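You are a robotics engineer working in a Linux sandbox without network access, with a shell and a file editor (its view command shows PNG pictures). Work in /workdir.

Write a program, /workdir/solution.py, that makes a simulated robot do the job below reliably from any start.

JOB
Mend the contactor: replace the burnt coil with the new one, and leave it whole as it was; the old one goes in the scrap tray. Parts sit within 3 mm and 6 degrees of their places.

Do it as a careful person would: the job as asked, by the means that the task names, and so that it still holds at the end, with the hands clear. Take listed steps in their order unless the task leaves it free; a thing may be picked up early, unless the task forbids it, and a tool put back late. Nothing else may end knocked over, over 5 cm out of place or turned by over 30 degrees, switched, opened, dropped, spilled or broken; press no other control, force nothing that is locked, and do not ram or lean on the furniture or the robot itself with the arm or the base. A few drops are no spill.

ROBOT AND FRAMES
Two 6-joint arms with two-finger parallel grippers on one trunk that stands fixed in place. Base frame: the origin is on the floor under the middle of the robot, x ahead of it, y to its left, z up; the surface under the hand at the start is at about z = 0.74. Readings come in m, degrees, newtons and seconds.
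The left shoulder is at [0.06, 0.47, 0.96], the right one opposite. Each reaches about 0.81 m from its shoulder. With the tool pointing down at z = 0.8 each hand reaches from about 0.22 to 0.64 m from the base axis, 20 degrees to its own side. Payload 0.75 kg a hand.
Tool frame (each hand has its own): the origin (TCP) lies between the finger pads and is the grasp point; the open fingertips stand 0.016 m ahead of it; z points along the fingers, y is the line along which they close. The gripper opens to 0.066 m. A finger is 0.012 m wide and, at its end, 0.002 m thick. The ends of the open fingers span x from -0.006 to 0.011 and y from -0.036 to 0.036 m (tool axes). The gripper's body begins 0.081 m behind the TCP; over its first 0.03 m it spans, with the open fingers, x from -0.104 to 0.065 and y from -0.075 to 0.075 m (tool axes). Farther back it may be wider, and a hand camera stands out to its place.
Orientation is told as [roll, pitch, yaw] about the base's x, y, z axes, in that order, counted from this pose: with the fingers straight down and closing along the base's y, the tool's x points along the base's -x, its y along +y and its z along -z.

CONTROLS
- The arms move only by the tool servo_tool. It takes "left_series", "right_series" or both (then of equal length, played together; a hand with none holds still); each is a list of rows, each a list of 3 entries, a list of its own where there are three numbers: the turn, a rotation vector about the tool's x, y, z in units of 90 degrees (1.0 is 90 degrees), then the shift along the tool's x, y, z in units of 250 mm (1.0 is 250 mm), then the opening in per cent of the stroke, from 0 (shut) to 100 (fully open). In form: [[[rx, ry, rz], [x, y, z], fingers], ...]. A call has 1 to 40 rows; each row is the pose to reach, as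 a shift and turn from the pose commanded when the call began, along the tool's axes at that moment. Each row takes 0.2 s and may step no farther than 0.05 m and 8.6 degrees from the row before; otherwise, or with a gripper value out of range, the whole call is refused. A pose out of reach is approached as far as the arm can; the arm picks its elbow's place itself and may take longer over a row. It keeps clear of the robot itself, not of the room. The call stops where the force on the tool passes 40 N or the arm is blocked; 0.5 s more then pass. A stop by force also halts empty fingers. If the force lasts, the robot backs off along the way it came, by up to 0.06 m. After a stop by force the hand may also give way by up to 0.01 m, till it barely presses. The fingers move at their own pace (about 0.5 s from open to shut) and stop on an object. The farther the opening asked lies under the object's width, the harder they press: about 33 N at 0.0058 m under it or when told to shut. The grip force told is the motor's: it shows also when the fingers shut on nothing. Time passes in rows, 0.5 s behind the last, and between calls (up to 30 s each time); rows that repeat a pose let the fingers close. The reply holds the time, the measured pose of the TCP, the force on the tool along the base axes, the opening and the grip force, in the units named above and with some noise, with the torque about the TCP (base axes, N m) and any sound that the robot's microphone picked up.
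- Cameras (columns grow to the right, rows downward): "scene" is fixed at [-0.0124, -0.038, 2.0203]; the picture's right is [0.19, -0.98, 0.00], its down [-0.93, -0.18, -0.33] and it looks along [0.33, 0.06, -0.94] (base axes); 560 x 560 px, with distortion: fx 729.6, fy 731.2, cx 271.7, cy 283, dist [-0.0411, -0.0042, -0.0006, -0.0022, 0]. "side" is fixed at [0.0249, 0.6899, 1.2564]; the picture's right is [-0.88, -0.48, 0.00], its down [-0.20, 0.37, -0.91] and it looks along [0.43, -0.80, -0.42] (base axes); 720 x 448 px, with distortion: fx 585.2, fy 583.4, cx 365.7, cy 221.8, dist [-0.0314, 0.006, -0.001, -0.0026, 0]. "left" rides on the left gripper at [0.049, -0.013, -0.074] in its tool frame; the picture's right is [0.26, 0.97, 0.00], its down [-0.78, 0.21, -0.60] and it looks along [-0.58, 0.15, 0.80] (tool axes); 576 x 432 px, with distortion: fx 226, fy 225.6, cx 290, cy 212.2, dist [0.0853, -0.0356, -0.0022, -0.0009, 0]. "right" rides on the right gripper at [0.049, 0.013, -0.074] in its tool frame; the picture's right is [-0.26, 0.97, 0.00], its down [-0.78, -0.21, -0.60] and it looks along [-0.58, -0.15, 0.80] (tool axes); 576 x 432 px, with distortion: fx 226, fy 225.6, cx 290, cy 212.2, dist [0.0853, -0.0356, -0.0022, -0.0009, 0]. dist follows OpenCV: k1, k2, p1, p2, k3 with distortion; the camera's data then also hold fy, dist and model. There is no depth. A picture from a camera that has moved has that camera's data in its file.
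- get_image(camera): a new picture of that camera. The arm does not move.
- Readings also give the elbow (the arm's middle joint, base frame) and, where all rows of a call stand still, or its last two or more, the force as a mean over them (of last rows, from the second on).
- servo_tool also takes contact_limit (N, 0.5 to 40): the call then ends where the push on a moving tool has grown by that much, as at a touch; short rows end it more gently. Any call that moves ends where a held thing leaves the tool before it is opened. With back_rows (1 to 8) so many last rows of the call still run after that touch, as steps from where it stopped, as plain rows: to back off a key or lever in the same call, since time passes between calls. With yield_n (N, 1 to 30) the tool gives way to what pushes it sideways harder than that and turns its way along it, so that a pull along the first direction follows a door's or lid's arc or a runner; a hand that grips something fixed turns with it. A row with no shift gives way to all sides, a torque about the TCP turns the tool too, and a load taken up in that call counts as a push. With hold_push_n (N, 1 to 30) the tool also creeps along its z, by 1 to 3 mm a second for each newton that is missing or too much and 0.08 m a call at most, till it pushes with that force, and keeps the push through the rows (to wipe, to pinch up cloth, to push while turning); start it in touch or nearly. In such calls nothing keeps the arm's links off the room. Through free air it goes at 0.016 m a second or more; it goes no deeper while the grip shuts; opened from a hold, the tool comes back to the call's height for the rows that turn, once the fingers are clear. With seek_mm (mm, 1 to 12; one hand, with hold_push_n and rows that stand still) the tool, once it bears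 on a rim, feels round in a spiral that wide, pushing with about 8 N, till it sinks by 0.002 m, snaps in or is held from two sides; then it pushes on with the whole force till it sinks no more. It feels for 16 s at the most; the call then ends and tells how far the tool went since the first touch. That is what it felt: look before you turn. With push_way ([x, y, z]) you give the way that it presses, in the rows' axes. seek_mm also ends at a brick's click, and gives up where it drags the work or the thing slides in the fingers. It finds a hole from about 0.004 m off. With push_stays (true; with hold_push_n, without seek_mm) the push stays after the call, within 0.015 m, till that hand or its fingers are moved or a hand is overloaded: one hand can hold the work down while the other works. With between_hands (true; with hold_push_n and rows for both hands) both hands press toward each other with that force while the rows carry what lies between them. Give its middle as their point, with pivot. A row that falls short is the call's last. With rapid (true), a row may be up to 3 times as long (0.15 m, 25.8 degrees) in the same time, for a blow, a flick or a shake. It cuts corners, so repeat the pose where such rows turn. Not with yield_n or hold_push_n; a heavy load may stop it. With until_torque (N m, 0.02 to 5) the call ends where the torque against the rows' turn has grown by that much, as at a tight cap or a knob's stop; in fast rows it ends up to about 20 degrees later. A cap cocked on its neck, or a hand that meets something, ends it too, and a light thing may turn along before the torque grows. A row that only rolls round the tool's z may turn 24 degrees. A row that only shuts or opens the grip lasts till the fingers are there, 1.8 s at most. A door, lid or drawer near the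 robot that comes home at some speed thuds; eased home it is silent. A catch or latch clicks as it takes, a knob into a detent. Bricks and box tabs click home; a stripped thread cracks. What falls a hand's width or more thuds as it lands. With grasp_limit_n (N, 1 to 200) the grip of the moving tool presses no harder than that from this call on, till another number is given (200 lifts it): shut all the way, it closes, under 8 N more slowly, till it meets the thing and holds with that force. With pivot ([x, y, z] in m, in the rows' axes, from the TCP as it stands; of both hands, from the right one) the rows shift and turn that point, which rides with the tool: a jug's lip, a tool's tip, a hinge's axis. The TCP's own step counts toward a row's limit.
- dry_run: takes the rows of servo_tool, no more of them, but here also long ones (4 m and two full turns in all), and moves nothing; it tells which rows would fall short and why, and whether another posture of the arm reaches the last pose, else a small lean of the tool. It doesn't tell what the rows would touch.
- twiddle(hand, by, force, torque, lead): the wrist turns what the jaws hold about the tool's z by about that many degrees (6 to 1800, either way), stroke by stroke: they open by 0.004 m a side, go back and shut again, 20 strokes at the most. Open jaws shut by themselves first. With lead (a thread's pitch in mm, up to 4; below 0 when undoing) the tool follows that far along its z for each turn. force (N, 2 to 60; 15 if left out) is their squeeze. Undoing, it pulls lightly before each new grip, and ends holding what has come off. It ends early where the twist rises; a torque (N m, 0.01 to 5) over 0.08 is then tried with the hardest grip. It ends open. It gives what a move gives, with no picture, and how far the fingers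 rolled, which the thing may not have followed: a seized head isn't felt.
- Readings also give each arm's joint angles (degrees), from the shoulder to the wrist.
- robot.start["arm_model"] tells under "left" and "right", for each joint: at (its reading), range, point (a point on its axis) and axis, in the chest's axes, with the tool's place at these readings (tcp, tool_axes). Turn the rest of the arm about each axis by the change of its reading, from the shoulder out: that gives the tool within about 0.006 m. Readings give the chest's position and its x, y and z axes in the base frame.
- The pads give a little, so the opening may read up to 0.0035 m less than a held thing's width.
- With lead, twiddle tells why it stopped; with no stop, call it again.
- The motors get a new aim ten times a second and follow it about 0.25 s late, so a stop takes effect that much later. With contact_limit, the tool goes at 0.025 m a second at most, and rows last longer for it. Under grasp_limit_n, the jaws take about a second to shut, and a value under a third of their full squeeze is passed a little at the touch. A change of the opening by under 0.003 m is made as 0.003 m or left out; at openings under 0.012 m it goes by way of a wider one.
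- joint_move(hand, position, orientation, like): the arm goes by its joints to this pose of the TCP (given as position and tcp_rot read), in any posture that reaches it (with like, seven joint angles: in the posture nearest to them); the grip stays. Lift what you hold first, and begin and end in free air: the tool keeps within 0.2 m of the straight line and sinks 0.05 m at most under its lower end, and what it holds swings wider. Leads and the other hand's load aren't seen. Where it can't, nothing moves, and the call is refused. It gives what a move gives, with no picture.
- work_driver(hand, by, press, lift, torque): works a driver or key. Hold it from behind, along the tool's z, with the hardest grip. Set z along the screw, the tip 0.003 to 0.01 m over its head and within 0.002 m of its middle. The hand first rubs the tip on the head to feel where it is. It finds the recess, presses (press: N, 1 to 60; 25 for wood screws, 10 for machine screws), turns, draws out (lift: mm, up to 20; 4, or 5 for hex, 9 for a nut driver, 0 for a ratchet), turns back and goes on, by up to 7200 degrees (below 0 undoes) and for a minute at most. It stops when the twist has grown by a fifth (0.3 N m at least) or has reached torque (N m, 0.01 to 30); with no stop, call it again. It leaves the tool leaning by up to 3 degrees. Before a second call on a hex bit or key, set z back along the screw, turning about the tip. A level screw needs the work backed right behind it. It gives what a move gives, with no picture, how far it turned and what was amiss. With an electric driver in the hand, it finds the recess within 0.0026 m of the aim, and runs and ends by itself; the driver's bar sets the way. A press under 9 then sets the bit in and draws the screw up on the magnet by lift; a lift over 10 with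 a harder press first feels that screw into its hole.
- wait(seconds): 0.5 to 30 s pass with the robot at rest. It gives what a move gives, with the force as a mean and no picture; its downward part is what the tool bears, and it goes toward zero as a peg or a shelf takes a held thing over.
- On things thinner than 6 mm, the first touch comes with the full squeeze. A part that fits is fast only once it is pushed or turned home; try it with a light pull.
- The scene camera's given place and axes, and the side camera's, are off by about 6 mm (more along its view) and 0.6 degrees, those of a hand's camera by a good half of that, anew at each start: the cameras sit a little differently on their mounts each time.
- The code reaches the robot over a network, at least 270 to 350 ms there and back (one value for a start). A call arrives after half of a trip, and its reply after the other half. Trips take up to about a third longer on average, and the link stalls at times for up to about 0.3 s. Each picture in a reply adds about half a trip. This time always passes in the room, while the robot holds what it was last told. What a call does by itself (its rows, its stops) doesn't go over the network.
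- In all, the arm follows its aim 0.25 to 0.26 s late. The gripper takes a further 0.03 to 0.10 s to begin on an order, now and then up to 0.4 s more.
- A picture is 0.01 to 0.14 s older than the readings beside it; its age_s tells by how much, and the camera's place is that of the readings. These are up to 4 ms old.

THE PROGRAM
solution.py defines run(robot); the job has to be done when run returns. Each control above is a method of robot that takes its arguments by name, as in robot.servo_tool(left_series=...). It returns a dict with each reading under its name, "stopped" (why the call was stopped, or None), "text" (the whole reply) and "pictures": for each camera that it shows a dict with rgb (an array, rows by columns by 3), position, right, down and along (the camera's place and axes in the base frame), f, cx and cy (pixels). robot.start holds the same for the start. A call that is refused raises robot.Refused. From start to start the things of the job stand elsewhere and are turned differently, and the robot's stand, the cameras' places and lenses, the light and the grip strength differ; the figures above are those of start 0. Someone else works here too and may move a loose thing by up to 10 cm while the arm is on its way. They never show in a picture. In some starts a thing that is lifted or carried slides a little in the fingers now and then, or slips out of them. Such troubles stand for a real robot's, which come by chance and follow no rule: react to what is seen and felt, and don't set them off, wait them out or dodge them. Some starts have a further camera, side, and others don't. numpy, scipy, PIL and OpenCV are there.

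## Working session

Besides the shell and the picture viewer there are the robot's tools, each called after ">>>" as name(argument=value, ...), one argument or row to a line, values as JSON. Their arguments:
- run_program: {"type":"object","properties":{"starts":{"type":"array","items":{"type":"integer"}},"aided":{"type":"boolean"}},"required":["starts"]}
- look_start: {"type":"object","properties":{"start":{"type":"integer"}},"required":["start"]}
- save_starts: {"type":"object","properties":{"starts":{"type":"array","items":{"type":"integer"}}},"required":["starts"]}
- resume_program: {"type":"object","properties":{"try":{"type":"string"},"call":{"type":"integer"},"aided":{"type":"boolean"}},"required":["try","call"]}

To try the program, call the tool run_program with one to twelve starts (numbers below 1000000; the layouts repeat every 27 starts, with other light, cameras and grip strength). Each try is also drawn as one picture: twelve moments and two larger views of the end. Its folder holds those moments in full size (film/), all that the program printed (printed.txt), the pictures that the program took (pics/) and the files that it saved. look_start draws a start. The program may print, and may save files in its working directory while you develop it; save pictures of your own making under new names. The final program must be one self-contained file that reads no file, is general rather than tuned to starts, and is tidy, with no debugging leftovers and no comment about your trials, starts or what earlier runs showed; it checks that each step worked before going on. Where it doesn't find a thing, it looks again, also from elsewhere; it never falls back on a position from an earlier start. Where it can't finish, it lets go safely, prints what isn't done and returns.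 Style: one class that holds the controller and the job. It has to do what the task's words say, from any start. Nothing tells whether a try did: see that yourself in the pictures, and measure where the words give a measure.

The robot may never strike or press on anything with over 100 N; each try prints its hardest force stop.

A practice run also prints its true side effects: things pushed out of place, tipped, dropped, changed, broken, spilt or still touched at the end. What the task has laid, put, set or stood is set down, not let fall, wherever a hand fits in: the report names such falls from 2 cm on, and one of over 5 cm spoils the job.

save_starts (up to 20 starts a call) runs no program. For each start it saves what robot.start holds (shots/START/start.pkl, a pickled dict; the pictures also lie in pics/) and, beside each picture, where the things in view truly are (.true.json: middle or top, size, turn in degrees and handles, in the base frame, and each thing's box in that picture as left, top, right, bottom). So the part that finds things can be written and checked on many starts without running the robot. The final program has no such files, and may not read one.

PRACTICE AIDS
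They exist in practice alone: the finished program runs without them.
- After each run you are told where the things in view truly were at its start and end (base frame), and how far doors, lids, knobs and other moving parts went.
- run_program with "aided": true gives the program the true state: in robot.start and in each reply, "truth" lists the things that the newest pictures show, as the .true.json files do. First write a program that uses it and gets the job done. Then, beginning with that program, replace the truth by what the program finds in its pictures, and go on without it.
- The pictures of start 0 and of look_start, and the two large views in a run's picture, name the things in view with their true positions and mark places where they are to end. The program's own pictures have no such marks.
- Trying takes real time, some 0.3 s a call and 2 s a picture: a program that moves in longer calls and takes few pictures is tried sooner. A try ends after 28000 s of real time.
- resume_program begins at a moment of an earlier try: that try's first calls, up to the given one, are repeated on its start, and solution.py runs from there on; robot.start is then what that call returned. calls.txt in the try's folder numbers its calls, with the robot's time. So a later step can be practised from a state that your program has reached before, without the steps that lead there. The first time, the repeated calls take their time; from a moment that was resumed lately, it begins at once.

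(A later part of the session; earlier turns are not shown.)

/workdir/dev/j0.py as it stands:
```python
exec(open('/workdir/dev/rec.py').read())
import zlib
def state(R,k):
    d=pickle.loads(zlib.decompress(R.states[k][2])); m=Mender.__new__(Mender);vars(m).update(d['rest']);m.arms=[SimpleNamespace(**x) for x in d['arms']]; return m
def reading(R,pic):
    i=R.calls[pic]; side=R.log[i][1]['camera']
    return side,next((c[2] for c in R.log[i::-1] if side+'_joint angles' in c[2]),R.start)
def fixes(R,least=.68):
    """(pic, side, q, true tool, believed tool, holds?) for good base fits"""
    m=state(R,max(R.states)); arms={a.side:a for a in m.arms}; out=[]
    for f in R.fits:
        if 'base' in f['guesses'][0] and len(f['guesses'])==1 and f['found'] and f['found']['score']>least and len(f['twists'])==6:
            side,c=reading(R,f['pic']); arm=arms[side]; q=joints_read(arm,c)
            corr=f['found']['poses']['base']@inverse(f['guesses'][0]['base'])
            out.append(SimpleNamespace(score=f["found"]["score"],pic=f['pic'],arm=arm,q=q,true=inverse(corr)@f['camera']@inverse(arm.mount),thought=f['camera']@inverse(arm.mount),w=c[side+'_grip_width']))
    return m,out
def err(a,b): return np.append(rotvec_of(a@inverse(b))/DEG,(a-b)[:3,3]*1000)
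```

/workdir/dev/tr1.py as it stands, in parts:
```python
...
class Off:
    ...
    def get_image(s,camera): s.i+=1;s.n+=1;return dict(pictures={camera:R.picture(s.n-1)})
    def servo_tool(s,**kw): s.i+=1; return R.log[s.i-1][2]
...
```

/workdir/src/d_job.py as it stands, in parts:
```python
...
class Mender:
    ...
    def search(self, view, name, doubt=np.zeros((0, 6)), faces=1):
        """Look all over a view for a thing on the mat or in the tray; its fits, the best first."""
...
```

```bash
cd /workdir; sed -n 95,180p src/a_geometry.py; python3 - <<'EOF'
import glob,re,collections
out=[]
for f in sorted(glob.glob('/workdir/runs/0[3-5]*/log.txt')):
    name=None
    for l in open(f):
        m=re.search(r'PLAN (.*?)->(\w+) (\w+) via=(\w+) up=\[(.*?)\]',l)
        if m: name=m.group(1); pl=l
        m=re.search(r' grip ([\d.]+) F',l)
        if m and name=='cover': out.append((float(m.group(1)),f.split('/')[-2],pl[:170].strip()))
print(collections.Counter(round(w*2)/2 for w,_,_ in out))
for w,r,p in out:
    if abs(w-55.1)>0.6 and r!='053_start211': print(w,r,p)
EOF
```

```text
    paint = np.array([-1] + [coats.index(coat) for coat in coats])

    def paint_at(points):
        inside = ((points[:, None] > low) & (points[:, None] < high)).all(2)
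        return paint[(inside * np.arange(1, len(parts) + 1)).max(1)]

    points, ways = [], []
    for span in spans:
        for axis in np.flatnonzero(span[:, 1] - span[:, 0] >= 3):
            count = int((span[axis, 1] - span[axis, 0]) / 2)
            way, u, v = np.roll(np.eye(3), -axis, 0)
            along = np.outer(np.linspace(*span[axis], 2 * count + 1)[1::2], way)
            for corner in [u * i + v * j for i in u @ span for j in v @ span]:
                a, b, c, d = (paint_at(along + corner + 0.06 * (i * u + j * v))
                              for i in (-1, 1) for j in (-1, 1))
                flat = (a == b) & (c == d) | (a == c) & (b == d)
                edge = ~flat & (np.min([a, b, c, d], 0) < 0) & (crisp(along + corner) if crisp else True)
                points.append((along + corner)[edge])
                ways.append(np.tile(way, (edge.sum(), 1)))
    points, first = np.unique(np.vstack(points).round(1), axis=0, return_index=True)
    half = np.array([high[:, 0].max(), high[:, 1].max(), high[:, 2].max() / 2]).round() * MM
    top = np.mgrid[0.15:0.85:4j, 0.15:0.85:4j, 1:2].reshape(3, -1, 1).T
    marks = (low[:, None] + top * (high - low)[:, None])[[coat == "brass" for coat in coats]]
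    tones = np.array([[TONES[coat.split("/")[face]] for face in (0, -1)] for coat in coats])
    return SimpleNamespace(low=low * MM, high=high * MM, half=half, middle=half[2] * UP,
                           points=points * MM, ways=np.vstack(ways)[first], marks=marks.reshape(-1, 3) * MM,
                           tones=tones, colours=colours, symmetry=symmetry,
                           pinch=pinch * MM, seat=seat * MM, rim=rim * MM)


def coil(*colours):
    """A coil; its terminals lie toward -x, as does the contactor's label."""
    colour = colours[0]
    bobbin = [box for x, y, z in ((24, 23, (0.3, 2.3)), (20.6, 19.5, (2.3, 28)), (24, 23, (28, 30)))
              for box in boxes(colour, (10.5, x), y, z) + boxes(colour, 10.5, (8.5, y), z)]
    terminals = [("brass", (-24.2, -15.1), y, (30, 31.2)) for y in ((-20, -10.2), (10.2, 20))]
    return body(bobbin + terminals, colours, 1, pinch=12, seat=12, rim=46)


BODIES = {
    "base": body(boxes("steel", 50, 70, (0, 4)) + [("brass", (-44.1, -33.4), (-20, 20), (3, 4.02))]
                 + boxes("dark", 28, 50.1, (4, 12)) + boxes("dark", 28, (39, 50.1), (12, 52))
                 + boxes("dark", 23.5, (39, 45.7), (52, 57.7))
                 + boxes("dark", (11, 15.3), (32.5, 39), (12, 54))
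                 + boxes("iron", 10, (29.3, 38), (12, 46.1)) + boxes("iron", 9.6, 7.5, (12, 46.1)),
                 ("steel", "pale"), 1),
    "cover": body(boxes("pale", 28, 50, (30, 33)) + boxes("pale", (24.5, 28), 50, (0, 30))
                  + boxes("pale", 24.5, (46.5, 50), (0, 30))
                  + [box for x in (12.1, 16.2, 20.2) for y in (9, (19, 37))
                     for box in boxes("dark", (x - 0.8, x + 0.8), y, (32, 33.02))],
                  ("steel", "pale"), 2, pinch=12, seat=52, rim=58),
    "carrier": body(boxes("red", 16, 31.3, (9, 17.5)) + boxes("red", (10.8, 16), 31.3, (0, 9))
                    + [box for y in (5, (16, 25.6)) for box in boxes("copper/red", 16, y, (17.5, 20.5))],
                    ("red", "copper", "pink", "brown"), 2, pinch=6, seat=53, rim=62),
    "armature": body(boxes("iron/shade", 9.9, 37.9, (0.3, 15.7))
                     + [box for y in (1.8, (24.4, 28)) for box in boxes("copper", 9.92, y, (6.2, 9.8))],
                     ("iron", "dark", "steel", "pale"), 2, pinch=6, seat=46.1, rim=58),
    "burnt coil": coil("brown", "dark"),
    "new coil": coil("blue", "azure"),
    "tray": body(boxes("red", 48, 48, (0, 4)) + boxes("red", (49.9, 50), 50, (4, 30))
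                 + boxes("red", 50, (49.9, 50), (4, 30))
                 + boxes("red", (50, 54), 54, (29.9, 30)) + boxes("red", 50, (50, 54), (29.9, 30)),
                 ("red", "pink"), 4,
                 crisp=lambda p: (np.abs(p[:, :2]).min(1) < 44) & (np.abs(p[:, 2] - 15) > 14)),
}
TRAY_FLOOR = 4 * MM
# The turns and flips that leave a coil's outline much the same.
COIL_LIKES = np.array([about(15 * MM * UP, (flip, 0, 0)) @ turn("z", quarter * np.pi / 2)
                       for flip in (0, np.pi) for quarter in range(4)])


def corners(low, high):
    """The eight corners of each box."""
    picks = np.array([[i, j, k] for i in (0, 1) for j in (0, 1) for k in (0, 1)], bool)
    return np.where(picks, high[..., None, :], low[..., None, :])


def hull_of(name):
    """The corners of the box round a thing, those at its foot coming at the even places."""
    return corners(BODIES[name].middle - BODIES[name].half, BODIES[name].middle + BODIES[name].half)


def middle_of(name, at):
    return apply(at, BODIES[name].middle[None])[..., 0, :]


Counter({55.0: 290, 0.0: 142, 55.5: 8, 59.5: 7, 59.0: 4})
0.0 030_start82 t=369 call 243 p46 PLAN cover->seat left via=seat up=[-0.  0.  1.]>[0. 0. 1.] from [362.27 196.88 770.  ] lean -0 span 0.407 roll 52 to [504.07 217.15 822.  ] lean -0 spa
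0.0 030_start83 t=348 call 229 p44 PLAN cover->seat left via=seat up=[-0.  0.  1.]>[0. 0. 1.] from [300.54 199.02 770.15] lean 5 span 0.349 roll 54 to [454.48 117.01 822.15] lean 5 span
0.0 030_start84 t=366 call 237 p46 PLAN cover->seat left via=seat up=[-0.  0.  1.]>[0. 0. 1.] from [340.85 200.99 770.16] lean 10 span 0.365 roll 59 to [357.39  19.83 822.16] lean 10 spa
0.0 030_start85 t=315 call 203 p39 PLAN cover->seat left via=seat up=[-0.  0.  1.]>[0. 0. 1.] from [300.45 200.1  770.15] lean 5 span 0.349 roll 54 to [448.85 115.09 822.15] lean 5 span
0.0 030_start86 t=374 call 239 p43 PLAN cover->seat left via=seat up=[-0.  0.  1.]>[0. 0. 1.] from [442.23 243.27 770.03] lean 15 span 0.420 roll 78 to [445.16  69.88 822.03] lean 15 spa
0.0 030_start87 t=345 call 219 p43 PLAN cover->seat left via=seat up=[-0.  0.  1.]>[0. 0. 1.] from [321.43 260.52 770.  ] lean -0 span 0.335 roll 50 to [344.51  69.38 822.  ] lean -0 spa
0.0 030_start88 t=277 call 180 p35 PLAN cover->seat left via=seat up=[-0. -0.  1.]>[0. 0. 1.] from [379.85 340.04 770.  ] lean 0 span 0.345 roll 68 to [398.45 159.76 822.  ] lean -0 span
0.0 030_start89 t=526 call 310 p57 PLAN cover->seat left via=seat up=[ 0. -0.  1.]>[0. 0. 1.] from [281.52  19.69 770.15] lean 5 span 0.486 roll 29 to [400.86  72.59 822.15] lean 5 span
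0.0 030_start90 t=408 call 264 p50 PLAN cover->seat left via=seat up=[-0.  0.  1.]>[0. 0. 1.] from [300.92 160.37 770.15] lean 5 span 0.379 roll 45 to [443.18 114.67 822.15] lean 5 span
0.0 030_start91 t=294 call 202 p40 PLAN cover->seat left via=seat up=[-0. -0.  1.]>[0. 0. 1.] from [361.75 202.61 770.16] lean 10 span 0.381 roll 56 to [513.83 172.07 822.16] lean 10 spa
0.0 030_start92 t=420 call 258 p45 PLAN cover->seat left via=seat up=[-0. -0.  1.]>[0. 0. 1.] from [338.92 164.88 769.77] lean 20 span 0.365 roll 79 to [493.24 120.93 821.77] lean 20 spa
0.0 030_start93 t=282 call 182 p36 PLAN cover->seat left via=seat up=[-0. -0.  1.]>[0. 0. 1.] from [298.39 341.72 770.  ] lean 0 span 0.271 roll 61 to [443.09 210.66 822.  ] lean -0 span
0.0 033_start100 t=321 call 201 p39 PLAN cover->seat left via=seat up=[-0. -0.  1.]>[0. 0. 1.] from [340.55 239.91 770.  ] lean 0 span 0.363 roll 46 to [351.94  60.55 822.  ] lean -0 span
0.0 033_start111 t=322 call 195 p37 PLAN cover->seat left via=seat up=[-0.  0.  1.]>[0. 0. 1.] from [340.19 203.81 770.16] lean 10 span 0.364 roll 59 to [350.57  23.15 822.16] lean 10 spa
0.0 033_start116 t=347 call 218 p40 PLAN cover->seat left via=seat up=[-0.  0.  1.]>[0. 0. 1.] from [299.73 219.27 770.15] lean 5 span 0.335 roll 57 to [405.93  53.39 822.15] lean 5 span
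0.0 033_start138 t=460 call 252 p45 PLAN cover->seat left via=seat up=[-0.  0.  1.]>[0. 0. 1.] from [301.33 201.11 770.16] lean 10 span 0.336 roll 54 to [342.76  31.72 822.16] lean 10 spa
0.0 033_start143 t=373 call 229 p43 PLAN cover->seat left via=seat up=[-0.  0.  1.]>[0. 0. 1.] from [400.85 260.77 770.15] lean 5 span 0.391 roll 65 to [406.44  79.37 822.15] lean 5 span
0.0 033_start94 t=346 call 224 p39 PLAN cover->seat left via=seat up=[-0.  0.  1.]>[0. 0. 1.] from [380.6  201.96 770.03] lean 15 span 0.387 roll 72 to [527.7  224.69 822.03] lean 15 spa
0.0 033_start95 t=316 call 207 p39 PLAN cover->seat left via=seat up=[-0. -0.  1.]>[0. 0. 1.] from [301.72 157.74 770.  ] lean 0 span 0.395 roll 38 to [444.58 166.17 822.  ] lean -0 span
0.0 033_start96 t=530 call 318 p58 PLAN cover->seat left via=seat up=[-0.  0.  1.]>[0. 0. 1.] from [420.82 263.36 770.03] lean 15 span 0.393 roll 82 to [450.16  82.69 822.03] lean 15 spa
0.0 033_start97 t=379 call 230 p43 PLAN cover->seat left via=seat up=[-0.  0.  1.]>[0. 0. 1.] from [401.05 262.44 770.15] lean 5 span 0.391 roll 61 to [404.18  74.57 822.15] lean 5 span
0.0 033_start98 t=292 call 202 p40 PLAN cover->seat left via=seat up=[-0.  0.  1.]>[0. 0. 1.] from [319.76 341.24 770.  ] lean -0 span 0.290 roll 61 to [454.83 207.45 822.  ] lean -0 spa
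0.0 033_start99 t=511 call 265 p52 PLAN cover->seat left via=seat up=[-0. -0.  1.]>[0. 0. 1.] from [360.87 182.44 770.16] lean 10 span 0.393 roll 56 to [497.74 164.52 822.16] lean 10 spa
0.0 034_start101 t=500 call 82 p17 PLAN cover->seat left via=seat up=[-0.  0.  1.]>[0. 0. 1.] from [299.55 163.35 770.03] lean 15 span 0.351 roll 70 to [451.73  59.42 822.03] lean 15 span
0.0 035_start102 t=440 call 272 p46 PLAN cover->seat left via=seat up=[-0. -0.  1.]>[0. 0. 1.] from [322.08 163.16 770.03] lean 15 span 0.365 roll 67 to [457.71  70.47 822.03] lean 15 spa
0.0 035_start103 t=358 call 229 p42 PLAN cover->seat left via=seat up=[0. 0. 1.]>[0. 0. 1.] from [404.14 242.74 770.15] lean 5 span 0.403 roll 58 to [406.16  61.84 822.15] lean 5 span 0.5
0.0 035_start104 t=371 call 236 p45 PLAN cover->seat left via=seat up=[-0.  0.  1.]>[0. 0. 1.] from [300.74 259.52 770.  ] lean -0 span 0.320 roll 54 to [449.04 158.43 822.  ] lean -0 spa
0.0 035_start105 t=415 call 217 p43 PLAN cover->seat left via=seat up=[-0. -0.  1.]>[0. 0. 1.] from [341.99 185.33 769.77] lean 20 span 0.355 roll 82 to [490.82 121.53 821.77] lean 20 spa
0.0 035_start106 t=436 call 286 p51 PLAN cover->seat left via=seat up=[-0.  0.  1.]>[0. 0. 1.] from [359.01 182.23 770.16] lean 10 span 0.392 roll 64 to [501.76 162.58 822.16] lean 10 spa
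0.0 035_start107 t=365 call 231 p45 PLAN cover->seat left via=seat up=[ 0. -0.  1.]>[0. 0. 1.] from [321.04 159.72 770.15] lean 5 span 0.393 roll 43 to [464.96 118.82 822.15] lean 5 span
0.0 035_start108 t=346 call 220 p41 PLAN cover->seat left via=seat up=[-0.  0.  1.]>[0. 0. 1.] from [301.31 239.31 770.15] lean 5 span 0.322 roll 62 to [435.21 111.02 822.15] lean 5 span
0.0 035_start109 t=384 call 256 p46 PLAN cover->seat left via=seat up=[-0.  0.  1.]>[0. 0. 1.] from [340.61 198.93 770.  ] lean -0 span 0.390 roll 51 to [490.74 212.6  822.  ] lean -0 spa
0.0 035_start110 t=285 call 186 p37 PLAN cover->seat left via=seat up=[0. 0. 1.]>[0. 0. 1.] from [300.01 199.64 770.15] lean 5 span 0.349 roll 56 to [436.34 112.41 822.15] lean 5 span 0.5
0.0 035_start112 t=340 call 209 p42 PLAN cover->seat left via=seat up=[-0.  0.  1.]>[0. 0. 1.] from [299.99 200.61 770.15] lean 5 span 0.348 roll 55 to [451.83 109.96 822.15] lean 5 span
0.0 035_start113 t=344 call 217 p41 PLAN cover->seat left via=seat up=[-0.  0.  1.]>[0. 0. 1.] from [442.24 243.48 770.03] lean 15 span 0.420 roll 80 to [445.67  61.42 822.03] lean 15 spa
0.0 035_start99 t=338 call 222 p42 PLAN cover->seat left via=seat up=[-0. -0.  1.]>[0. 0. 1.] from [359.78 182.18 770.16] lean 10 span 0.392 roll 56 to [497.74 164.51 822.16] lean 10 spa
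0.0 036_start107 t=376 call 227 p44 PLAN cover->seat left via=seat up=[-0.  0.  1.]>[0. 0. 1.] from [320.73 160.   770.15] lean 5 span 0.392 roll 43 to [464.99 118.81 822.15] lean 5 span
0.0 036_start114 t=316 call 199 p39 PLAN cover->seat left via=seat up=[-0.  0.  1.]>[0. 0. 1.] from [320.25 240.36 770.  ] lean -0 span 0.347 roll 46 to [347.03  67.11 822.  ] lean -0 spa
0.0 036_start115 t=305 call 204 p41 PLAN cover->seat left via=seat up=[-0.  0.  1.]>[0. 0. 1.] from [299.8  339.06 770.  ] lean -0 span 0.273 roll 62 to [401.39 163.63 822.  ] lean -0 spa
0.0 036_start117 t=414 call 267 p50 PLAN cover->seat left via=seat up=[0. 0. 1.]>[0. 0. 1.] from [298.99 163.64 770.15] lean 5 span 0.375 roll 47 to [434.07 108.57 822.15] lean 5 span 0.5
0.0 036_start118 t=280 call 189 p37 PLAN cover->seat left via=seat up=[-0. -0.  1.]>[0. 0. 1.] from [360.71 182.54 770.16] lean 10 span 0.393 roll 56 to [505.2  161.56 822.16] lean 10 spa
0.0 036_start119 t=459 call 268 p48 PLAN cover->seat left via=seat up=[ 0. -0.  1.]>[0. 0. 1.] from [361.35 185.6  769.77] lean 20 span 0.371 roll 86 to [499.64 112.2  821.77] lean 20 spa
0.0 036_start122 t=274 call 188 p36 PLAN cover->seat left via=seat up=[-0.  0.  1.]>[0. 0. 1.] from [300.66 159.35 770.  ] lean -0 span 0.393 roll 38 to [450.39 156.94 822.  ] lean -0 spa
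0.0 036_start123 t=337 call 223 p42 PLAN cover->seat left via=seat up=[-0.  0.  1.]>[0. 0. 1.] from [421.2  243.53 770.03] lean 15 span 0.400 roll 82 to [453.72  63.93 822.03] lean 15 spa
0.0 036_start124 t=365 call 217 p42 PLAN cover->seat left via=seat up=[-0.  0.  1.]>[0. 0. 1.] from [401.23 241.38 770.15] lean 5 span 0.401 roll 60 to [401.31  57.83 822.15] lean 5 span
0.0 036_start125 t=284 call 200 p37 PLAN cover->seat left via=seat up=[-0. -0.  1.]>[0. 0. 1.] from [300.93 340.28 770.  ] lean 0 span 0.274 roll 60 to [447.62 211.62 822.  ] lean -0 span
0.0 037_start120 t=340 call 194 p38 PLAN cover->seat left via=seat up=[0. 0. 1.]>[0. 0. 1.] from [300.51 320.95 770.  ] lean 0 span 0.283 roll -124 to [447.3  174.38 822.  ] lean 0 span 0
0.0 039_start121 t=2815 call 535 p191 PLAN cover->seat left via=seat up=[-0. -0.  1.]>[0. 0. 1.] from [399.35 222.93 770.03] lean 15 span 0.391 roll 75 to [544.89 219.3  822.03] lean 15 s
0.0 040_start126 t=350 call 227 p43 PLAN cover->seat left via=seat up=[-0. -0.  1.]>[0. 0. 1.] from [342.06 162.01 770.16] lean 10 span 0.393 roll 51 to [493.27 162.27 822.16] lean 10 spa
0.0 040_start127 t=366 call 219 p43 PLAN cover->seat left via=seat up=[-0. -0.  1.]>[0. 0. 1.] from [400.88 238.36 770.  ] lean 0 span 0.412 roll 50 to [355.25  64.5  822.  ] lean -0 span
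0.0 040_start128 t=519 call 288 p54 PLAN cover->seat left via=seat up=[-0.  0.  1.]>[0. 0. 1.] from [300.87 163.7  770.03] lean 15 span 0.351 roll 69 to [440.18  65.62 822.03] lean 15 spa
0.0 040_start129 t=401 call 261 p47 PLAN cover->seat left via=seat up=[-0. -0.  1.]>[0. 0. 1.] from [299.68 164.47 770.03] lean 15 span 0.349 roll 66 to [437.87  76.38 822.03] lean 15 spa
0.0 040_start130 t=353 call 223 p42 PLAN cover->seat left via=seat up=[-0. -0.  1.]>[0. 0. 1.] from [301.39 241.14 770.15] lean 5 span 0.321 roll 49 to [400.07  65.11 822.15] lean 5 span
0.0 040_start131 t=335 call 209 p39 PLAN cover->seat left via=seat up=[-0.  0.  1.]>[0. 0. 1.] from [300.04 279.13 770.  ] lean -0 span 0.307 roll 54 to [449.68 166.56 822.  ] lean -0 spa
< truncated lines 142-150 >
....85  58.88 822.  ] lean -0 spa
0.0 041_start142 t=314 call 202 p40 PLAN cover->seat left via=seat up=[0. 0. 1.]>[0. 0. 1.] from [444.25 335.62 770.  ] lean -0 span 0.407 roll 70 to [401.55 163.01 822.  ] lean -0 span 0
0.0 041_start144 t=328 call 219 p41 PLAN cover->seat left via=seat up=[-0.  0.  1.]>[0. 0. 1.] from [300.27 160.09 770.15] lean 5 span 0.379 roll 44 to [444.59 116.79 822.15] lean 5 span
0.0 041_start145 t=294 call 188 p36 PLAN cover->seat left via=seat up=[-0. -0.  1.]>[0. 0. 1.] from [342.82 201.78 770.16] lean 10 span 0.367 roll 58 to [489.5  170.93 822.16] lean 10 spa
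0.0 041_start146 t=524 call 284 p52 PLAN cover->seat left via=seat up=[-0.  0.  1.]>[0. 0. 1.] from [342.17 165.98 769.77] lean 20 span 0.368 roll 78 to [493.   130.84 821.77] lean 20 spa
0.0 041_start147 t=284 call 181 p36 PLAN cover->seat left via=seat up=[-0. -0.  1.]>[0. 0. 1.] from [320.93 360.1  770.  ] lean 0 span 0.283 roll 64 to [453.84 214.77 822.  ] lean -0 span
0.0 041_start148 t=324 call 212 p41 PLAN cover->seat left via=seat up=[ 0. -0.  1.]>[0. 0. 1.] from [420.88 284.11 770.03] lean 15 span 0.386 roll 85 to [555.43 222.66 822.03] lean 15 spa
0.0 041_start149 t=432 call 246 p46 PLAN cover->seat left via=seat up=[-0. -0.  1.]>[0. 0. 1.] from [300.86 159.12 770.  ] lean 0 span 0.394 roll 37 to [450.29 168.64 822.  ] lean -0 span
0.0 041_start150 t=338 call 222 p41 PLAN cover->seat left via=seat up=[-0.  0.  1.]>[0. 0. 1.] from [322.22 202.7  770.03] lean 15 span 0.339 roll 72 to [453.25  71.97 822.03] lean 15 spa
0.0 041_start151 t=301 call 194 p36 PLAN cover->seat left via=seat up=[-0.  0.  1.]>[0. 0. 1.] from [341.5  242.35 770.15] lean 5 span 0.352 roll 54 to [400.33  57.55 822.15] lean 5 span
0.0 042_start152 t=281 call 196 p36 PLAN cover->seat left via=seat up=[-0. -0.  1.]>[0. 0. 1.] from [320.85 339.61 770.  ] lean 0 span 0.292 roll 61 to [464.36 207.61 822.  ] lean -0 span
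0.0 042_start153 t=434 call 248 p49 PLAN cover->seat left via=seat up=[-0. -0.  1.]>[0. 0. 1.] from [340.74 182.45 770.16] lean 10 span 0.378 roll 53 to [494.93 168.63 822.16] lean 10 spa
0.0 042_start155 t=510 call 271 p52 PLAN cover->seat left via=seat up=[0. 0. 1.]>[0. 0. 1.] from [298.24 162.86 770.03] lean 15 span 0.349 roll 67 to [449.05  66.87 822.03] lean 15 span 0
0.0 042_start156 t=428 call 253 p47 PLAN cover->seat left via=seat up=[-0. -0.  1.]>[0. 0. 1.] from [320.44 162.41 770.03] lean 15 span 0.365 roll 68 to [455.25  62.89 822.03] lean 15 spa
0.0 042_start157 t=1229 call 326 p88 PLAN cover->seat left via=seat up=[-0. -0.  1.]>[0. 0. 1.] from [301.77 240.56 770.15] lean 5 span 0.322 roll 47 to [397.1   71.99 822.15] lean 5 span
0.0 042_start158 t=335 call 216 p41 PLAN cover->seat left via=seat up=[-0.  0.  1.]>[0. 0. 1.] from [300.88 258.95 770.  ] lean -0 span 0.320 roll 52 to [447.26 160.9  822.  ] lean -0 spa
0.0 042_start159 t=537 call 254 p49 PLAN cover->seat left via=seat up=[-0. -0.  1.]>[0. 0. 1.] from [360.39 186.67 769.77] lean 20 span 0.369 roll 83 to [501.5  118.04 821.77] lean 20 spa
0.0 042_start161 t=385 call 235 p45 PLAN cover->seat left via=seat up=[-0.  0.  1.]>[0. 0. 1.] from [301.39 159.41 770.15] lean 5 span 0.380 roll 44 to [449.19 109.26 822.15] lean 5 span
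0.0 042_start162 t=350 call 217 p41 PLAN cover->seat left via=seat up=[-0.  0.  1.]>[0. 0. 1.] from [299.3  239.67 770.15] lean 5 span 0.321 roll 63 to [443.96 110.37 822.15] lean 5 span
0.0 042_start163 t=375 call 226 p43 PLAN cover->seat left via=seat up=[-0.  0.  1.]>[0. 0. 1.] from [360.65 198.29 770.  ] lean -0 span 0.405 roll 51 to [506.06 217.6  822.  ] lean -0 spa
0.0 043_start157 t=441 call 144 p30 PLAN cover->seat left via=seat up=[-0. -0.  1.]>[0. 0. 1.] from [301.77 240.56 770.15] lean 5 span 0.322 roll 47 to [397.1   71.99 822.15] lean 5 span
0.0 045_start154 t=532 call 242 p48 PLAN cover->seat left via=seat up=[-0.  0.  1.]>[0. 0. 1.] from [400.96 239.39 770.  ] lean -0 span 0.412 roll 52 to [353.6   68.26 822.  ] lean -0 spa
0.0 046_start160 t=589 call 124 p25 PLAN cover->seat left via=seat up=[-0.  0.  1.]>[0. 0. 1.] from [360.23 181.21 770.16] lean 10 span 0.394 roll 60 to [502.61 175.43 822.16] lean 10 spa
0.0 047_start164 t=327 call 205 p40 PLAN cover->seat left via=seat up=[-0.  0.  1.]>[0. 0. 1.] from [301.38 221.07 770.15] lean 5 span 0.335 roll 50 to [455.07 127.14 822.15] lean 5 span
0.0 047_start166 t=434 call 252 p48 PLAN cover->seat left via=seat up=[-0.  0.  1.]>[0. 0. 1.] from [321.62 200.77 770.15] lean 5 span 0.363 roll 53 to [455.35 117.2  822.15] lean 5 span
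0.0 047_start167 t=409 call 258 p48 PLAN cover->seat left via=seat up=[-0.  0.  1.]>[0. 0. 1.] from [440.04 242.76 770.03] lean 15 span 0.419 roll 80 to [442.46  67.53 822.03] lean 15 spa
0.0 047_start168 t=567 call 327 p62 PLAN cover->seat left via=seat up=[0. 0. 1.]>[0. 0. 1.] from [315.91 261.93 770.  ] lean -0 span 0.330 roll 49 to [344.41  80.24 822.  ] lean -0 span 0
0.0 047_start169 t=282 call 177 p36 PLAN cover->seat left via=seat up=[-0. -0.  1.]>[0. 0. 1.] from [300.12 338.67 770.  ] lean 0 span 0.274 roll 60 to [401.44 165.98 822.  ] lean -0 span
0.0 047_start170 t=392 call 244 p45 PLAN cover->seat left via=seat up=[0. 0. 1.]>[0. 0. 1.] from [297.62 245.45 770.15] lean 5 span 0.316 roll 57 to [407.15  73.13 822.15] lean 5 span 0.5
0.0 047_start171 t=339 call 222 p41 PLAN cover->seat left via=seat up=[-0.  0.  1.]>[0. 0. 1.] from [299.86 161.39 770.15] lean 5 span 0.377 roll 44 to [451.7  113.86 822.15] lean 5 span
0.0 047_start172 t=312 call 206 p38 PLAN cover->seat left via=seat up=[-0.  0.  1.]>[0. 0. 1.] from [361.37 182.62 770.16] lean 10 span 0.394 roll 63 to [504.09 152.58 822.16] lean 10 spa
0.0 047_start173 t=434 call 264 p48 PLAN cover->seat left via=seat up=[-0. -0.  1.]>[0. 0. 1.] from [360.37 184.97 769.77] lean 20 span 0.370 roll 84 to [497.54 118.91 821.77] lean 20 spa
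0.0 047_start175 t=354 call 229 p44 PLAN cover->seat left via=seat up=[ 0. -0.  1.]>[0. 0. 1.] from [398.64 264.89 769.77] lean 20 span 0.365 roll 97 to [547.26 206.83 821.77] lean 20 spa
0.0 048_start174 t=440 call 128 p29 PLAN cover->seat left via=seat up=[-0.  0.  1.]>[0. 0. 1.] from [302.5  359.24 770.  ] lean -0 span 0.267 roll 67 to [444.  217.7 822. ] lean -0 span 0
0.0 049_start176 t=400 call 234 p45 PLAN cover->seat left via=seat up=[-0.  0.  1.]>[0. 0. 1.] from [300.76 158.66 770.  ] lean -0 span 0.394 roll 39 to [448.93 157.33 822.  ] lean -0 spa
0.0 049_start177 t=344 call 215 p41 PLAN cover->seat left via=seat up=[-0. -0.  1.]>[0. 0. 1.] from [303.63 202.08 770.03] lean 15 span 0.326 roll 74 to [446.77  60.22 822.03] lean 15 spa
0.0 049_start178 t=373 call 233 p42 PLAN cover->seat left via=seat up=[-0.  0.  1.]>[0. 0. 1.] from [400.61 261.15 770.15] lean 5 span 0.391 roll 64 to [404.22  76.41 822.15] lean 5 span
0.0 049_start179 t=292 call 192 p37 PLAN cover->seat left via=seat up=[-0. -0.  1.]>[0. 0. 1.] from [299.6  360.69 770.  ] lean 0 span 0.264 roll 66 to [436.25 223.61 822.  ] lean -0 span
0.0 049_start181 t=298 call 197 p37 PLAN cover->seat left via=seat up=[-0.  0.  1.]>[0. 0. 1.] from [319.45 239.55 770.  ] lean -0 span 0.347 roll 47 to [344.88  57.7  822.  ] lean -0 spa
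0.0 049_start182 t=436 call 270 p49 PLAN cover->seat left via=seat up=[-0.  0.  1.]>[0. 0. 1.] from [301.43 163.64 770.03] lean 15 span 0.350 roll 62 to [448.88  68.97 822.03] lean 15 spa
0.0 049_start183 t=386 call 232 p43 PLAN cover->seat left via=seat up=[-0. -0.  1.]>[0. 0. 1.] from [301.15 166.31 769.77] lean 20 span 0.337 roll 82 to [437.42  70.34 821.77] lean 20 spa
0.0 049_start184 t=298 call 185 p35 PLAN cover->seat left via=seat up=[-0.  0.  1.]>[0. 0. 1.] from [380.51 239.86 770.15] lean 5 span 0.385 roll 61 to [383.33  62.57 822.15] lean 5 span
0.0 049_start185 t=379 call 229 p46 PLAN cover->seat left via=seat up=[-0.  0.  1.]>[0. 0. 1.] from [300.42 258.86 770.  ] lean -0 span 0.320 roll 51 to [447.56 165.81 822.  ] lean -0 spa
0.0 049_start186 t=348 call 216 p40 PLAN cover->seat left via=seat up=[-0. -0.  1.]>[0. 0. 1.] from [360.02 183.72 769.77] lean 20 span 0.370 roll 85 to [500.6  115.86 821.77] lean 20 spa
0.0 050_start165 t=563 call 211 p41 PLAN cover->seat left via=seat up=[-0.  0.  1.]>[0. 0. 1.] from [340.23 181.8  770.16] lean 10 span 0.378 roll 57 to [332.1   18.56 822.16] lean 10 spa
0.0 051_start180 t=341 call 222 p42 PLAN cover->seat left via=seat up=[-0.  0.  1.]>[0. 0. 1.] from [341.46 199.93 770.15] lean 5 span 0.378 roll 47 to [493.25 195.88 822.15] lean 5 span
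0.0 051_start187 t=548 call 298 p55 PLAN cover->seat left via=seat up=[-0.  0.  1.]>[0. 0. 1.] from [341.89 160.86 770.16] lean 10 span 0.393 roll 58 to [494.76 160.93 822.16] lean 10 spa
0.0 051_start188 t=336 call 212 p40 PLAN cover->seat left via=seat up=[-0.  0.  1.]>[0. 0. 1.] from [301.09 158.7  770.15] lean 5 span 0.380 roll 45 to [443.03 115.83 822.15] lean 5 span
0.0 051_start189 t=381 call 243 p47 PLAN cover->seat left via=seat up=[-0. -0.  1.]>[0. 0. 1.] from [439.6  300.6  770.15] lean 5 span 0.409 roll 74 to [449.05 120.91 822.15] lean 5 span
0.0 051_start190 t=367 call 233 p43 PLAN cover->seat left via=seat up=[-0.  0.  1.]>[0. 0. 1.] from [361.08 199.26 770.  ] lean -0 span 0.405 roll 51 to [501.94 208.86 822.  ] lean -0 spa
0.0 051_start191 t=456 call 275 p52 PLAN cover->seat left via=seat up=[-0.  0.  1.]>[0. 0. 1.] from [301.24 223.27 770.15] lean 5 span 0.333 roll 52 to [449.87 125.78 822.15] lean 5 span
0.0 051_start192 t=312 call 188 p35 PLAN cover->seat left via=seat up=[-0.  0.  1.]>[0. 0. 1.] from [340.94 178.66 770.15] lean 5 span 0.392 roll 50 to [344.87   7.69 822.15] lean 5 span
0.0 051_start193 t=427 call 255 p47 PLAN cover->seat left via=seat up=[-0.  0.  1.]>[0. 0. 1.] from [300.53 201.4  770.15] lean 5 span 0.348 roll 51 to [443.58 124.63 822.15] lean 5 span
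0.0 051_start194 t=381 call 225 p42 PLAN cover->seat left via=seat up=[-0.  0.  1.]>[0. 0. 1.] from [443.43 261.88 770.03] lean 15 span 0.413 roll 81 to [446.41  72.78 822.03] lean 15 spa
0.0 051_start195 t=384 call 236 p46 PLAN cover->seat left via=seat up=[-0.  0.  1.]>[0. 0. 1.] from [341.9  237.63 770.  ] lean -0 span 0.365 roll 50 to [365.78  64.11 822.  ] lean -0 spa
0.0 051_start196 t=574 call 322 p58 PLAN cover->seat left via=seat up=[-0. -0.  1.]>[0. 0. 1.] from [302.92 338.68 770.  ] lean 0 span 0.276 roll 61 to [391.98 162.44 822.  ] lean -0 span
0.0 051_start197 t=370 call 223 p41 PLAN cover->seat left via=seat up=[-0.  0.  1.]>[0. 0. 1.] from [400.71 241.18 770.15] lean 5 span 0.401 roll 64 to [401.31  52.07 822.15] lean 5 span
0.0 052_start198 t=372 call 232 p44 PLAN cover->seat left via=seat up=[-0.  0.  1.]>[0. 0. 1.] from [301.63 160.02 770.15] lean 5 span 0.380 roll 45 to [445.28 109.94 822.15] lean 5 span
0.0 052_start199 t=316 call 205 p39 PLAN cover->seat left via=seat up=[-0.  0.  1.]>[0. 0. 1.] from [360.59 181.22 770.16] lean 10 span 0.394 roll 62 to [497.28 164.35 822.16] lean 10 spa
0.0 052_start200 t=411 call 241 p44 PLAN cover->seat left via=seat up=[0. 0. 1.]>[0. 0. 1.] from [361.52 181.95 769.77] lean 20 span 0.373 roll 86 to [503.11 112.98 821.77] lean 20 span 0
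0.0 052_start201 t=286 call 178 p35 PLAN cover->seat left via=seat up=[-0.  0.  1.]>[0. 0. 1.] from [299.01 360.38 770.  ] lean -0 span 0.263 roll 65 to [445.52 220.86 822.  ] lean -0 spa
0.0 052_start202 t=570 call 332 p62 PLAN cover->seat left via=seat up=[-0. -0.  1.]>[0. 0. 1.] from [553.68 223.57 824.15] lean 25 span 0.523 roll 82 to [552.98 222.77 821.37] lean 25 spa
0.0 052_start203 t=332 call 207 p41 PLAN cover->seat left via=seat up=[-0.  0.  1.]>[0. 0. 1.] from [320.24 159.91 770.  ] lean -0 span 0.405 roll 38 to [457.2  170.17 822.  ] lean -0 spa
0.0 052_start204 t=435 call 247 p47 PLAN cover->seat left via=seat up=[-0. -0.  1.]>[0. 0. 1.] from [301.62 203.43 770.03] lean 15 span 0.323 roll 73 to [447.52  69.09 822.03] lean 15 spa
0.0 052_start205 t=386 call 248 p44 PLAN cover->seat left via=seat up=[-0.  0.  1.]>[0. 0. 1.] from [380.05 241.27 770.15] lean 5 span 0.384 roll 62 to [400.36  63.25 822.15] lean 5 span
0.0 052_start206 t=373 call 228 p45 PLAN cover->seat left via=seat up=[-0.  0.  1.]>[0. 0. 1.] from [299.74 359.18 770.  ] lean -0 span 0.264 roll 64 to [444.38 222.24 822.  ] lean -0 spa
0.0 052_start207 t=340 call 223 p40 PLAN cover->seat left via=seat up=[-0.  0.  1.]>[0. 0. 1.] from [340.56 160.19 770.15] lean 5 span 0.405 roll 46 to [488.03 156.89 822.15] lean 5 span
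0.0 052_start208 t=324 call 210 p38 PLAN cover->seat left via=seat up=[-0. -0.  1.]>[0. 0. 1.] from [320.66 238.36 770.  ] lean 0 span 0.349 roll 48 to [340.74  52.37 822.  ] lean -0 span
0.0 052_start209 t=379 call 225 p43 PLAN cover->seat left via=seat up=[-0.  0.  1.]>[0. 0. 1.] from [298.99 162.93 770.03] lean 15 span 0.349 roll 64 to [453.35  65.29 822.03] lean 15 spa
0.0 053_start210 t=453 call 251 p46 PLAN cover->seat left via=seat up=[-0.  0.  1.]>[0. 0. 1.] from [300.75 163.85 769.77] lean 20 span 0.339 roll 85 to [454.71  68.68 821.77] lean 20 spa
0.0 053_start212 t=340 call 218 p42 PLAN cover->seat left via=seat up=[-0.  0.  1.]>[0. 0. 1.] from [320.79 260.37 770.  ] lean -0 span 0.335 roll 53 to [456.94 157.14 822.  ] lean -0 spa
0.0 053_start213 t=358 call 220 p42 PLAN cover->seat left via=seat up=[-0. -0.  1.]>[0. 0. 1.] from [361.35 186.04 769.77] lean 20 span 0.369 roll 82 to [504.21 121.59 821.77] lean 20 spa
0.0 053_start214 t=463 call 266 p47 PLAN cover->seat left via=seat up=[-0.  0.  1.]>[0. 0. 1.] from [340.49 162.17 770.16] lean 10 span 0.392 roll 57 to [491.12 172.54 822.16] lean 10 spa
0.0 053_start215 t=403 call 231 p45 PLAN cover->seat left via=seat up=[-0.  0.  1.]>[0. 0. 1.] from [320.9  160.91 770.15] lean 5 span 0.392 roll 46 to [460.71 110.18 822.15] lean 5 span
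0.0 053_start216 t=341 call 225 p42 PLAN cover->seat left via=seat up=[-0.  0.  1.]>[0. 0. 1.] from [301.14 239.52 770.15] lean 5 span 0.322 roll 59 to [450.7  106.13 822.15] lean 5 span
0.0 053_start217 t=417 call 246 p47 PLAN cover->seat left via=seat up=[-0.  0.  1.]>[0. 0. 1.] from [361.   199.36 770.  ] lean -0 span 0.405 roll 52 to [498.79 208.1  822.  ] lean -0 spa
0.0 053_start218 t=397 call 226 p43 PLAN cover->seat left via=seat up=[-0.  0.  1.]>[0. 0. 1.] from [301.19 220.35 770.15] lean 5 span 0.335 roll 51 to [444.21 125.22 822.15] lean 5 span
0.0 053_start219 t=293 call 187 p35 PLAN cover->seat left via=seat up=[-0. -0.  1.]>[0. 0. 1.] from [340.7  200.96 770.16] lean 10 span 0.366 roll 58 to [350.27  29.35 822.16] lean 10 spa
0.0 053_start220 t=362 call 230 p41 PLAN cover->seat left via=seat up=[-0.  0.  1.]>[0. 0. 1.] from [300.54 180.67 770.15] lean 5 span 0.363 roll 51 to [447.76 105.5  822.15] lean 5 span
0.0 053_start221 t=355 call 212 p40 PLAN cover->seat left via=seat up=[-0.  0.  1.]>[0. 0. 1.] from [441.26 242.9  770.03] lean 15 span 0.419 roll 79 to [442.47  68.28 822.03] lean 15 spa
```

```bash
cd /workdir; ls runs/053_start211 runs/053_start211/film; sed -n 228,238p runs/053_start211/calls.txt | cut -c1-200; cat dev/resume.py; cat dev/t15.py; cat dev/build.sh; cat dev/hook.py
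```

```text
runs/053_start211:
calls.txt
film
film.png
log.txt
pics
printed.txt
record.pkl
solution.py

runs/053_start211/film:
00_0s.png
01_45s.png
02_90s.png
03_136s.png
04_193s.png
05_307s.png
06_405s.png
07_577s.png
08_642s.png
09_724s.png
10_825s.png
11_869s.png
228 386.0 s servo_tool
229 387.1 s servo_tool
230 388.1 s servo_tool
231 389.1 s servo_tool
232 390.2 s servo_tool
233 391.2 s servo_tool
234 392.6 s servo_tool
235 393.7 s servo_tool
236 395.1 s servo_tool
237 396.7 s servo_tool
238 397.9 s servo_tool
# usage: resume.py RUN CALL test.py [verbose]; without CALL lists the snapshots
import sys,pickle,base64,subprocess,zlib
d=pickle.load(open(f'/workdir/runs/{sys.argv[1]}/record.pkl','rb'))['states']
if len(sys.argv)<3: print({k:v[:2] for k,v in d.items()});sys.exit()
subprocess.run(['/workdir/dev/build.sh',(sys.argv+['1'])[4]])
call=int(sys.argv[2]); blob=d[call][2]; S=pickle.loads(zlib.decompress(blob))
if 'bias' not in S['arms'][0]:
    exec(open('/workdir/dev/j0.py').read())
    R=Rec(sys.argv[1]); F=[x for x in fixes(R,.55)[1] if R.calls[x.pic]<call]
    for a in S['arms']:
        arm=SimpleNamespace(**a); m=Mender.__new__(Mender); arm.bias=np.zeros(6)
        def true(q,skew,off):
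            r=tool_for(arm,q); t=skew@r; t[:3,3]=r[:3,3]+off; return q,t
        arm.fixes=[true(*f) for f in arm.fixes]; arm.bearings=[(x.q,x.true) for x in F if x.arm.side==arm.side]
        if arm.fixed_at is not None:
            now=true(arm.fixed_at,arm.skew,arm.offset); arm.bias=joint_biases(arm); m.adopt_fix(arm,*now)
        a.update(vars(arm)); print(arm.side,arm.bias/DEG,rotvec_of(arm.skew)/DEG,arm.offset*1000)
    blob=zlib.compress(pickle.dumps(S))
open('/workdir/solution.py','a').write(f'\nBLOB={base64.b64encode(blob)!r}\n'+open(sys.argv[3]).read())

def run(robot):
    import io, contextlib
    global STEPS
    m, a = resumed(robot, BLOB); buf = io.StringIO()
    STEPS = STEPS[STEPS.index(a):]; Dev.survey = lambda s: True
    with contextlib.redirect_stdout(buf):
        try: m.mend()
        except Exception: print('CRASH', traceback.format_exc())
        finish(m)
    open('log.txt', 'w').write(buf.getvalue())
    print('\n'.join([l[:90] for l in buf.getvalue().split('\n') if l.startswith(('Trouble', 'Not done', 'END', 'CRASH')) or 'snap' in l][-7:]))
#!/bin/bash
cd /workdir; cat src/a_geometry.py src/b_vision.py src/c_hand.py src/d_job.py > core.py
if [ "$1" = final ]; then cp core.py solution.py; else cat core.py dev/hook.py | sed "s/^VERBOSE = 1/VERBOSE = ${1:-1}/" > solution.py; fi
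python3 -m py_compile solution.py && wc -l core.py


# ================================================================= development hooks
import pickle, time, traceback, sys
np.set_printoptions(suppress=True, precision=2, linewidth=200)
VERBOSE = 1
_fit = fit
_state = dict(n=0, robot=None)
def _t(): return _state['m'].reading['time']
def fit(view, guesses, fixed, twists, tries):
    f = _fit(view, guesses, fixed, twists, tries)
    _state['fits'].append(dict(pic=_state['n'] - 1, camera=view.camera.copy(), guesses=guesses, fixed=fixed, twists=twists, tries=tries, free=np.packbits(view.free), found=f and dict(poses=f.poses, score=f.score)))
    if f:
        n = list(f.poses)[0]; g = guesses[f.index][n]
        print(f'   fit p{_state["n"]-1} {list(f.poses)} s={f.score:.2f} n={f.size:.0f} u={f.surprise:.1f} d={(middle_of(n, f.poses[n]) - middle_of(n, g)) * 1000} r={rotvec_of(f.correction) / DEG}')
    else: print('   fit none', list(guesses[0]))
    return f
class Proxy:
    def __init__(s, robot): s.r = robot; s.start = robot.start; s.Refused = robot.Refused; s.log = []
    def __getattr__(s, name):
        def call(**kw):
            o = getattr(s.r, name)(**kw)
            if name == 'get_image':
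                _state['n'] += 1
                q = dict(o); q['pictures'] = {k: dict(p, rgb=None) for k, p in o['pictures'].items()}
                s.log.append((name, kw, q))
                if 'truth' in o: s.truth = o['truth']
            else: s.log.append((name, kw, o))
            return o
        return call
import zlib, base64
def snap(m, what, *a):
    _state['states'][len(m.robot.log)] = (what, a and a[0], zlib.compress(pickle.dumps(dict(arms=[vars(x) for x in m.arms], args=a, rest={k: v for k, v in vars(m).items() if k not in ('robot', 'arms', 'reading')}))))
class Dev(Mender):
    def advance(s, *a): snap(s, 'advance', *a); return Mender.advance(s, *a)
    def insert(s, arm, *a): snap(s, 'insert', arm.holds, arm.side, *a); return Mender.insert(s, arm, *a)
    def recover(s, *a): snap(s, 'recover'); return Mender.recover(s, *a)
    def follow(s, arm, path, free=True):
        q0 = arm.angles; f0 = arm.trim.copy(); l0 = arm.aim - q0; by = sys._getframe(1).f_code.co_name
        try: Mender.follow(s, arm, path, free)
        finally:
            q1 = arm.angles; qg = path[-1]; e = (s.tool(arm) - s.tool(arm, qg))[:3, 3] * 1000
            _state['moves'].append(dict(side=arm.side, q0=q0, q1=q1, qg=qg, f0=f0, l0=l0, l1=arm.aim - q1, free=free, n=len(path), e=e, F=s.reading[arm.side + '_wrist_force'], by=by, t=_t()))
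            if VERBOSE > 1: print(f'     mv t={_t():.0f} {by} n={len(path)} z={(s.tool(arm)[2,3]-TABLE)*1000:.1f} e={e} want={(qg-q0)/DEG} miss={(q1-qg)/DEG} F={s.reading[arm.side+"_wrist_force"]}')
    def command(s, arm, aims):
        try: Mender.command(s, arm, aims)
        finally:
            if s.reading.get('heard') or s.reading['stopped']: print(f'  t={_t():.0f} call {len(s.robot.log)} HEARD {s.reading.get("heard")} STOP {s.reading["stopped"]} F={s.reading[arm.side+"_wrist_force"]} w={s.width(arm)*1000:.1f}')
    def see_grip(s, arm, view, *a):
        g = arm.grip; ok = Mender.see_grip(s, arm, view, *a); d = (arm.grip - g)[:3, 3] * 1000; r = rotvec_of(arm.grip @ inverse(g)) / DEG
        if norm(d) > 1.5 or norm(r) > 1.5: print(f'  t={_t():.0f} p{_state["n"]-1} grip moved {d} {r}')
        if not ok: print('  UNSEEN grip')
        return ok
    def persist(s, step, *a):
        def traced(*b):
            try: return step(*b)
            except (RuntimeError, s.robot.Refused): raise
            except Exception: print('CRASH', traceback.format_exc()); raise
        return Mender.persist(s, traced, *a)
    def calibrate(s, arm, picture):
        Mender.calibrate(s, arm, picture)
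        if VERBOSE > 1: print('   mount', arm.side, round(arm.mount_score, 2), arm.mount[:3, 3] * 1000)
    def plan(s, name, where):
        r = Mender.plan(s, name, where)
        arm, g, goal, via = r; a, b = s.things[name] @ g, goal @ g
        d = lambda t: f'{t[:3,3]*1000} lean {np.arcsin(t[2,0])/-DEG:.0f} span {norm(t[:3,3]-arm.lengths[2]*t[:3,2]-arm.shoulder):.3f} roll {s.joints(arm,t)[5]/DEG:.0f}'
        print(f't={_t():.0f} call {len(s.robot.log)} p{_state["n"]} PLAN {name}->{where} {arm.side} via={via} up={s.things[name][2,:3].round(1)}>{goal[2,:3].round()} from {d(a)} to {d(b)}')
        return r
    def search(s, view, name, *a):
        r = Mender.search(s, view, name, *a)
        print(f'  t={_t():.0f} p{_state["n"]-1} SEARCH {name}', *[f'{f.score:.2f}/{f.size:.0f} {middle_of(name, f.at)[:2]*1000} up={f.at[2,:3].round()};' for f in r]); return r
    def look_aslant(s, place, name):
        r = Mender.look_aslant(s, place, name); print(f'  t={_t():.0f} p{_state["n"]-1} PERCH {name} {place*1000} {r[0]:.2f}'); return r
    def set_fingers(s, arm, o):
        Mender.set_fingers(s, arm, o)
        if o == 0: print(f'  t={_t():.0f} grip {s.width(arm)*1000:.1f} F={s.reading[arm.side+"_wrist_force"]} skew={rotvec_of(arm.skew)/DEG} off={arm.offset*1000} bias={arm.bias/DEG}')
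    def line_up(s, arm, seat, *a):
        Mender.line_up(s, arm, seat, *a); m = inverse(seat) @ s.tool(arm) @ arm.grip
        print(f'  t={_t():.0f} p{_state["n"]-1} entered {m[:3,3]*1000} {rotvec_of(m)/DEG}')
    def descend(s, arm, goal, *a):
        r = Mender.descend(s, arm, goal, *a)
        print(f'  t={_t():.0f} descend touch={r} e={(s.tool(arm)-goal)[:3,3]*1000} F={s.reading[arm.side+"_wrist_force"]}')
        return r
    def sink(s, arm, seat):
        r = Mender.sink(s, arm, seat); m = inverse(seat) @ s.tool(arm) @ arm.grip
        print(f'  t={_t():.0f} sunk {r} {m[:3,3]*1000} {rotvec_of(m)/DEG}'); return r
    def see_seated(s, arm, name, *a, **k):
        Mender.see_seated(s, arm, name, *a, **k); m = inverse(s.seat_of(name)) @ s.things[name]
        print(f'  t={_t():.0f} SEATED? {name} {m[:3,3]*1000} {rotvec_of(m)/DEG}')
def run(robot):
    p = Proxy(robot); _state.update(n=0, fits=[], moves=[], states={}); m = _state['m'] = _state.get('cls', Dev)(p)
    import io, contextlib; buf = io.StringIO()
    with contextlib.redirect_stdout(buf):
        try: m.mend()
        except Exception: print('CRASH', traceback.format_exc())
        print('END t', _t(), 'calls', len(p.log), 'pics', _state['n'], 'cpu', round(time.process_time()))
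    if type(robot).__name__ != 'Offline': open('log.txt', 'w').write(buf.getvalue())
    print('\n'.join([l[:90] for l in buf.getvalue().split('\n') if l.startswith(('Trouble', 'Not done', 'END', 'CRASH')) or 'snap' in l][-7:]))
    if type(robot).__name__ != 'Offline': pickle.dump(dict(start=robot.start, log=p.log, fits=_state['fits'], moves=_state['moves'], states=_state['states']), open('record.pkl', 'wb'))

def resumed(robot, blob):
    p = Proxy(robot); _state.update(n=0, fits=[], moves=[], states={}); d = pickle.loads(zlib.decompress(base64.b64decode(blob)))
    m = _state['m'] = Dev.__new__(Dev); vars(m).update(d['rest']); m.robot, m.reading = p, robot.start
    m.arms = [SimpleNamespace(**x) for x in d['arms']]
    return m, d['args']
def finish(m):
    print('END t', _t(), 'calls', len(m.robot.log), 'pics', _state['n'], 'cpu', round(time.process_time()))
    pickle.dump(dict(start=m.robot.start, log=m.robot.log, fits=_state['fits'], moves=_state['moves'], states=_state['states']), open('record.pkl', 'wb'))
```

```bash
cd /workdir; cat > solution.py <<'EOF'
def run(robot):
    import numpy as np
    def show(r):
        print(r['time'], r['left_position'], r['left_tcp_rot'], r['left_grip_width'], r['left_gripper_force'], r['left_wrist_force'], r['stopped'])
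    def pics():
        for c in ('left','scene'):
            r = robot.get_image(camera=c)
            for t in r.get('truth', []):
                if 'cover' in str(t): print(c, t)
    show(robot.start); pics()
    show(robot.servo_tool(left_series=[[[0,0,0],[0,0,-0.02*i],0] for i in range(1,9)])); pics()
    show(robot.wait(seconds=1))
EOF
```

```text
(no output)
```

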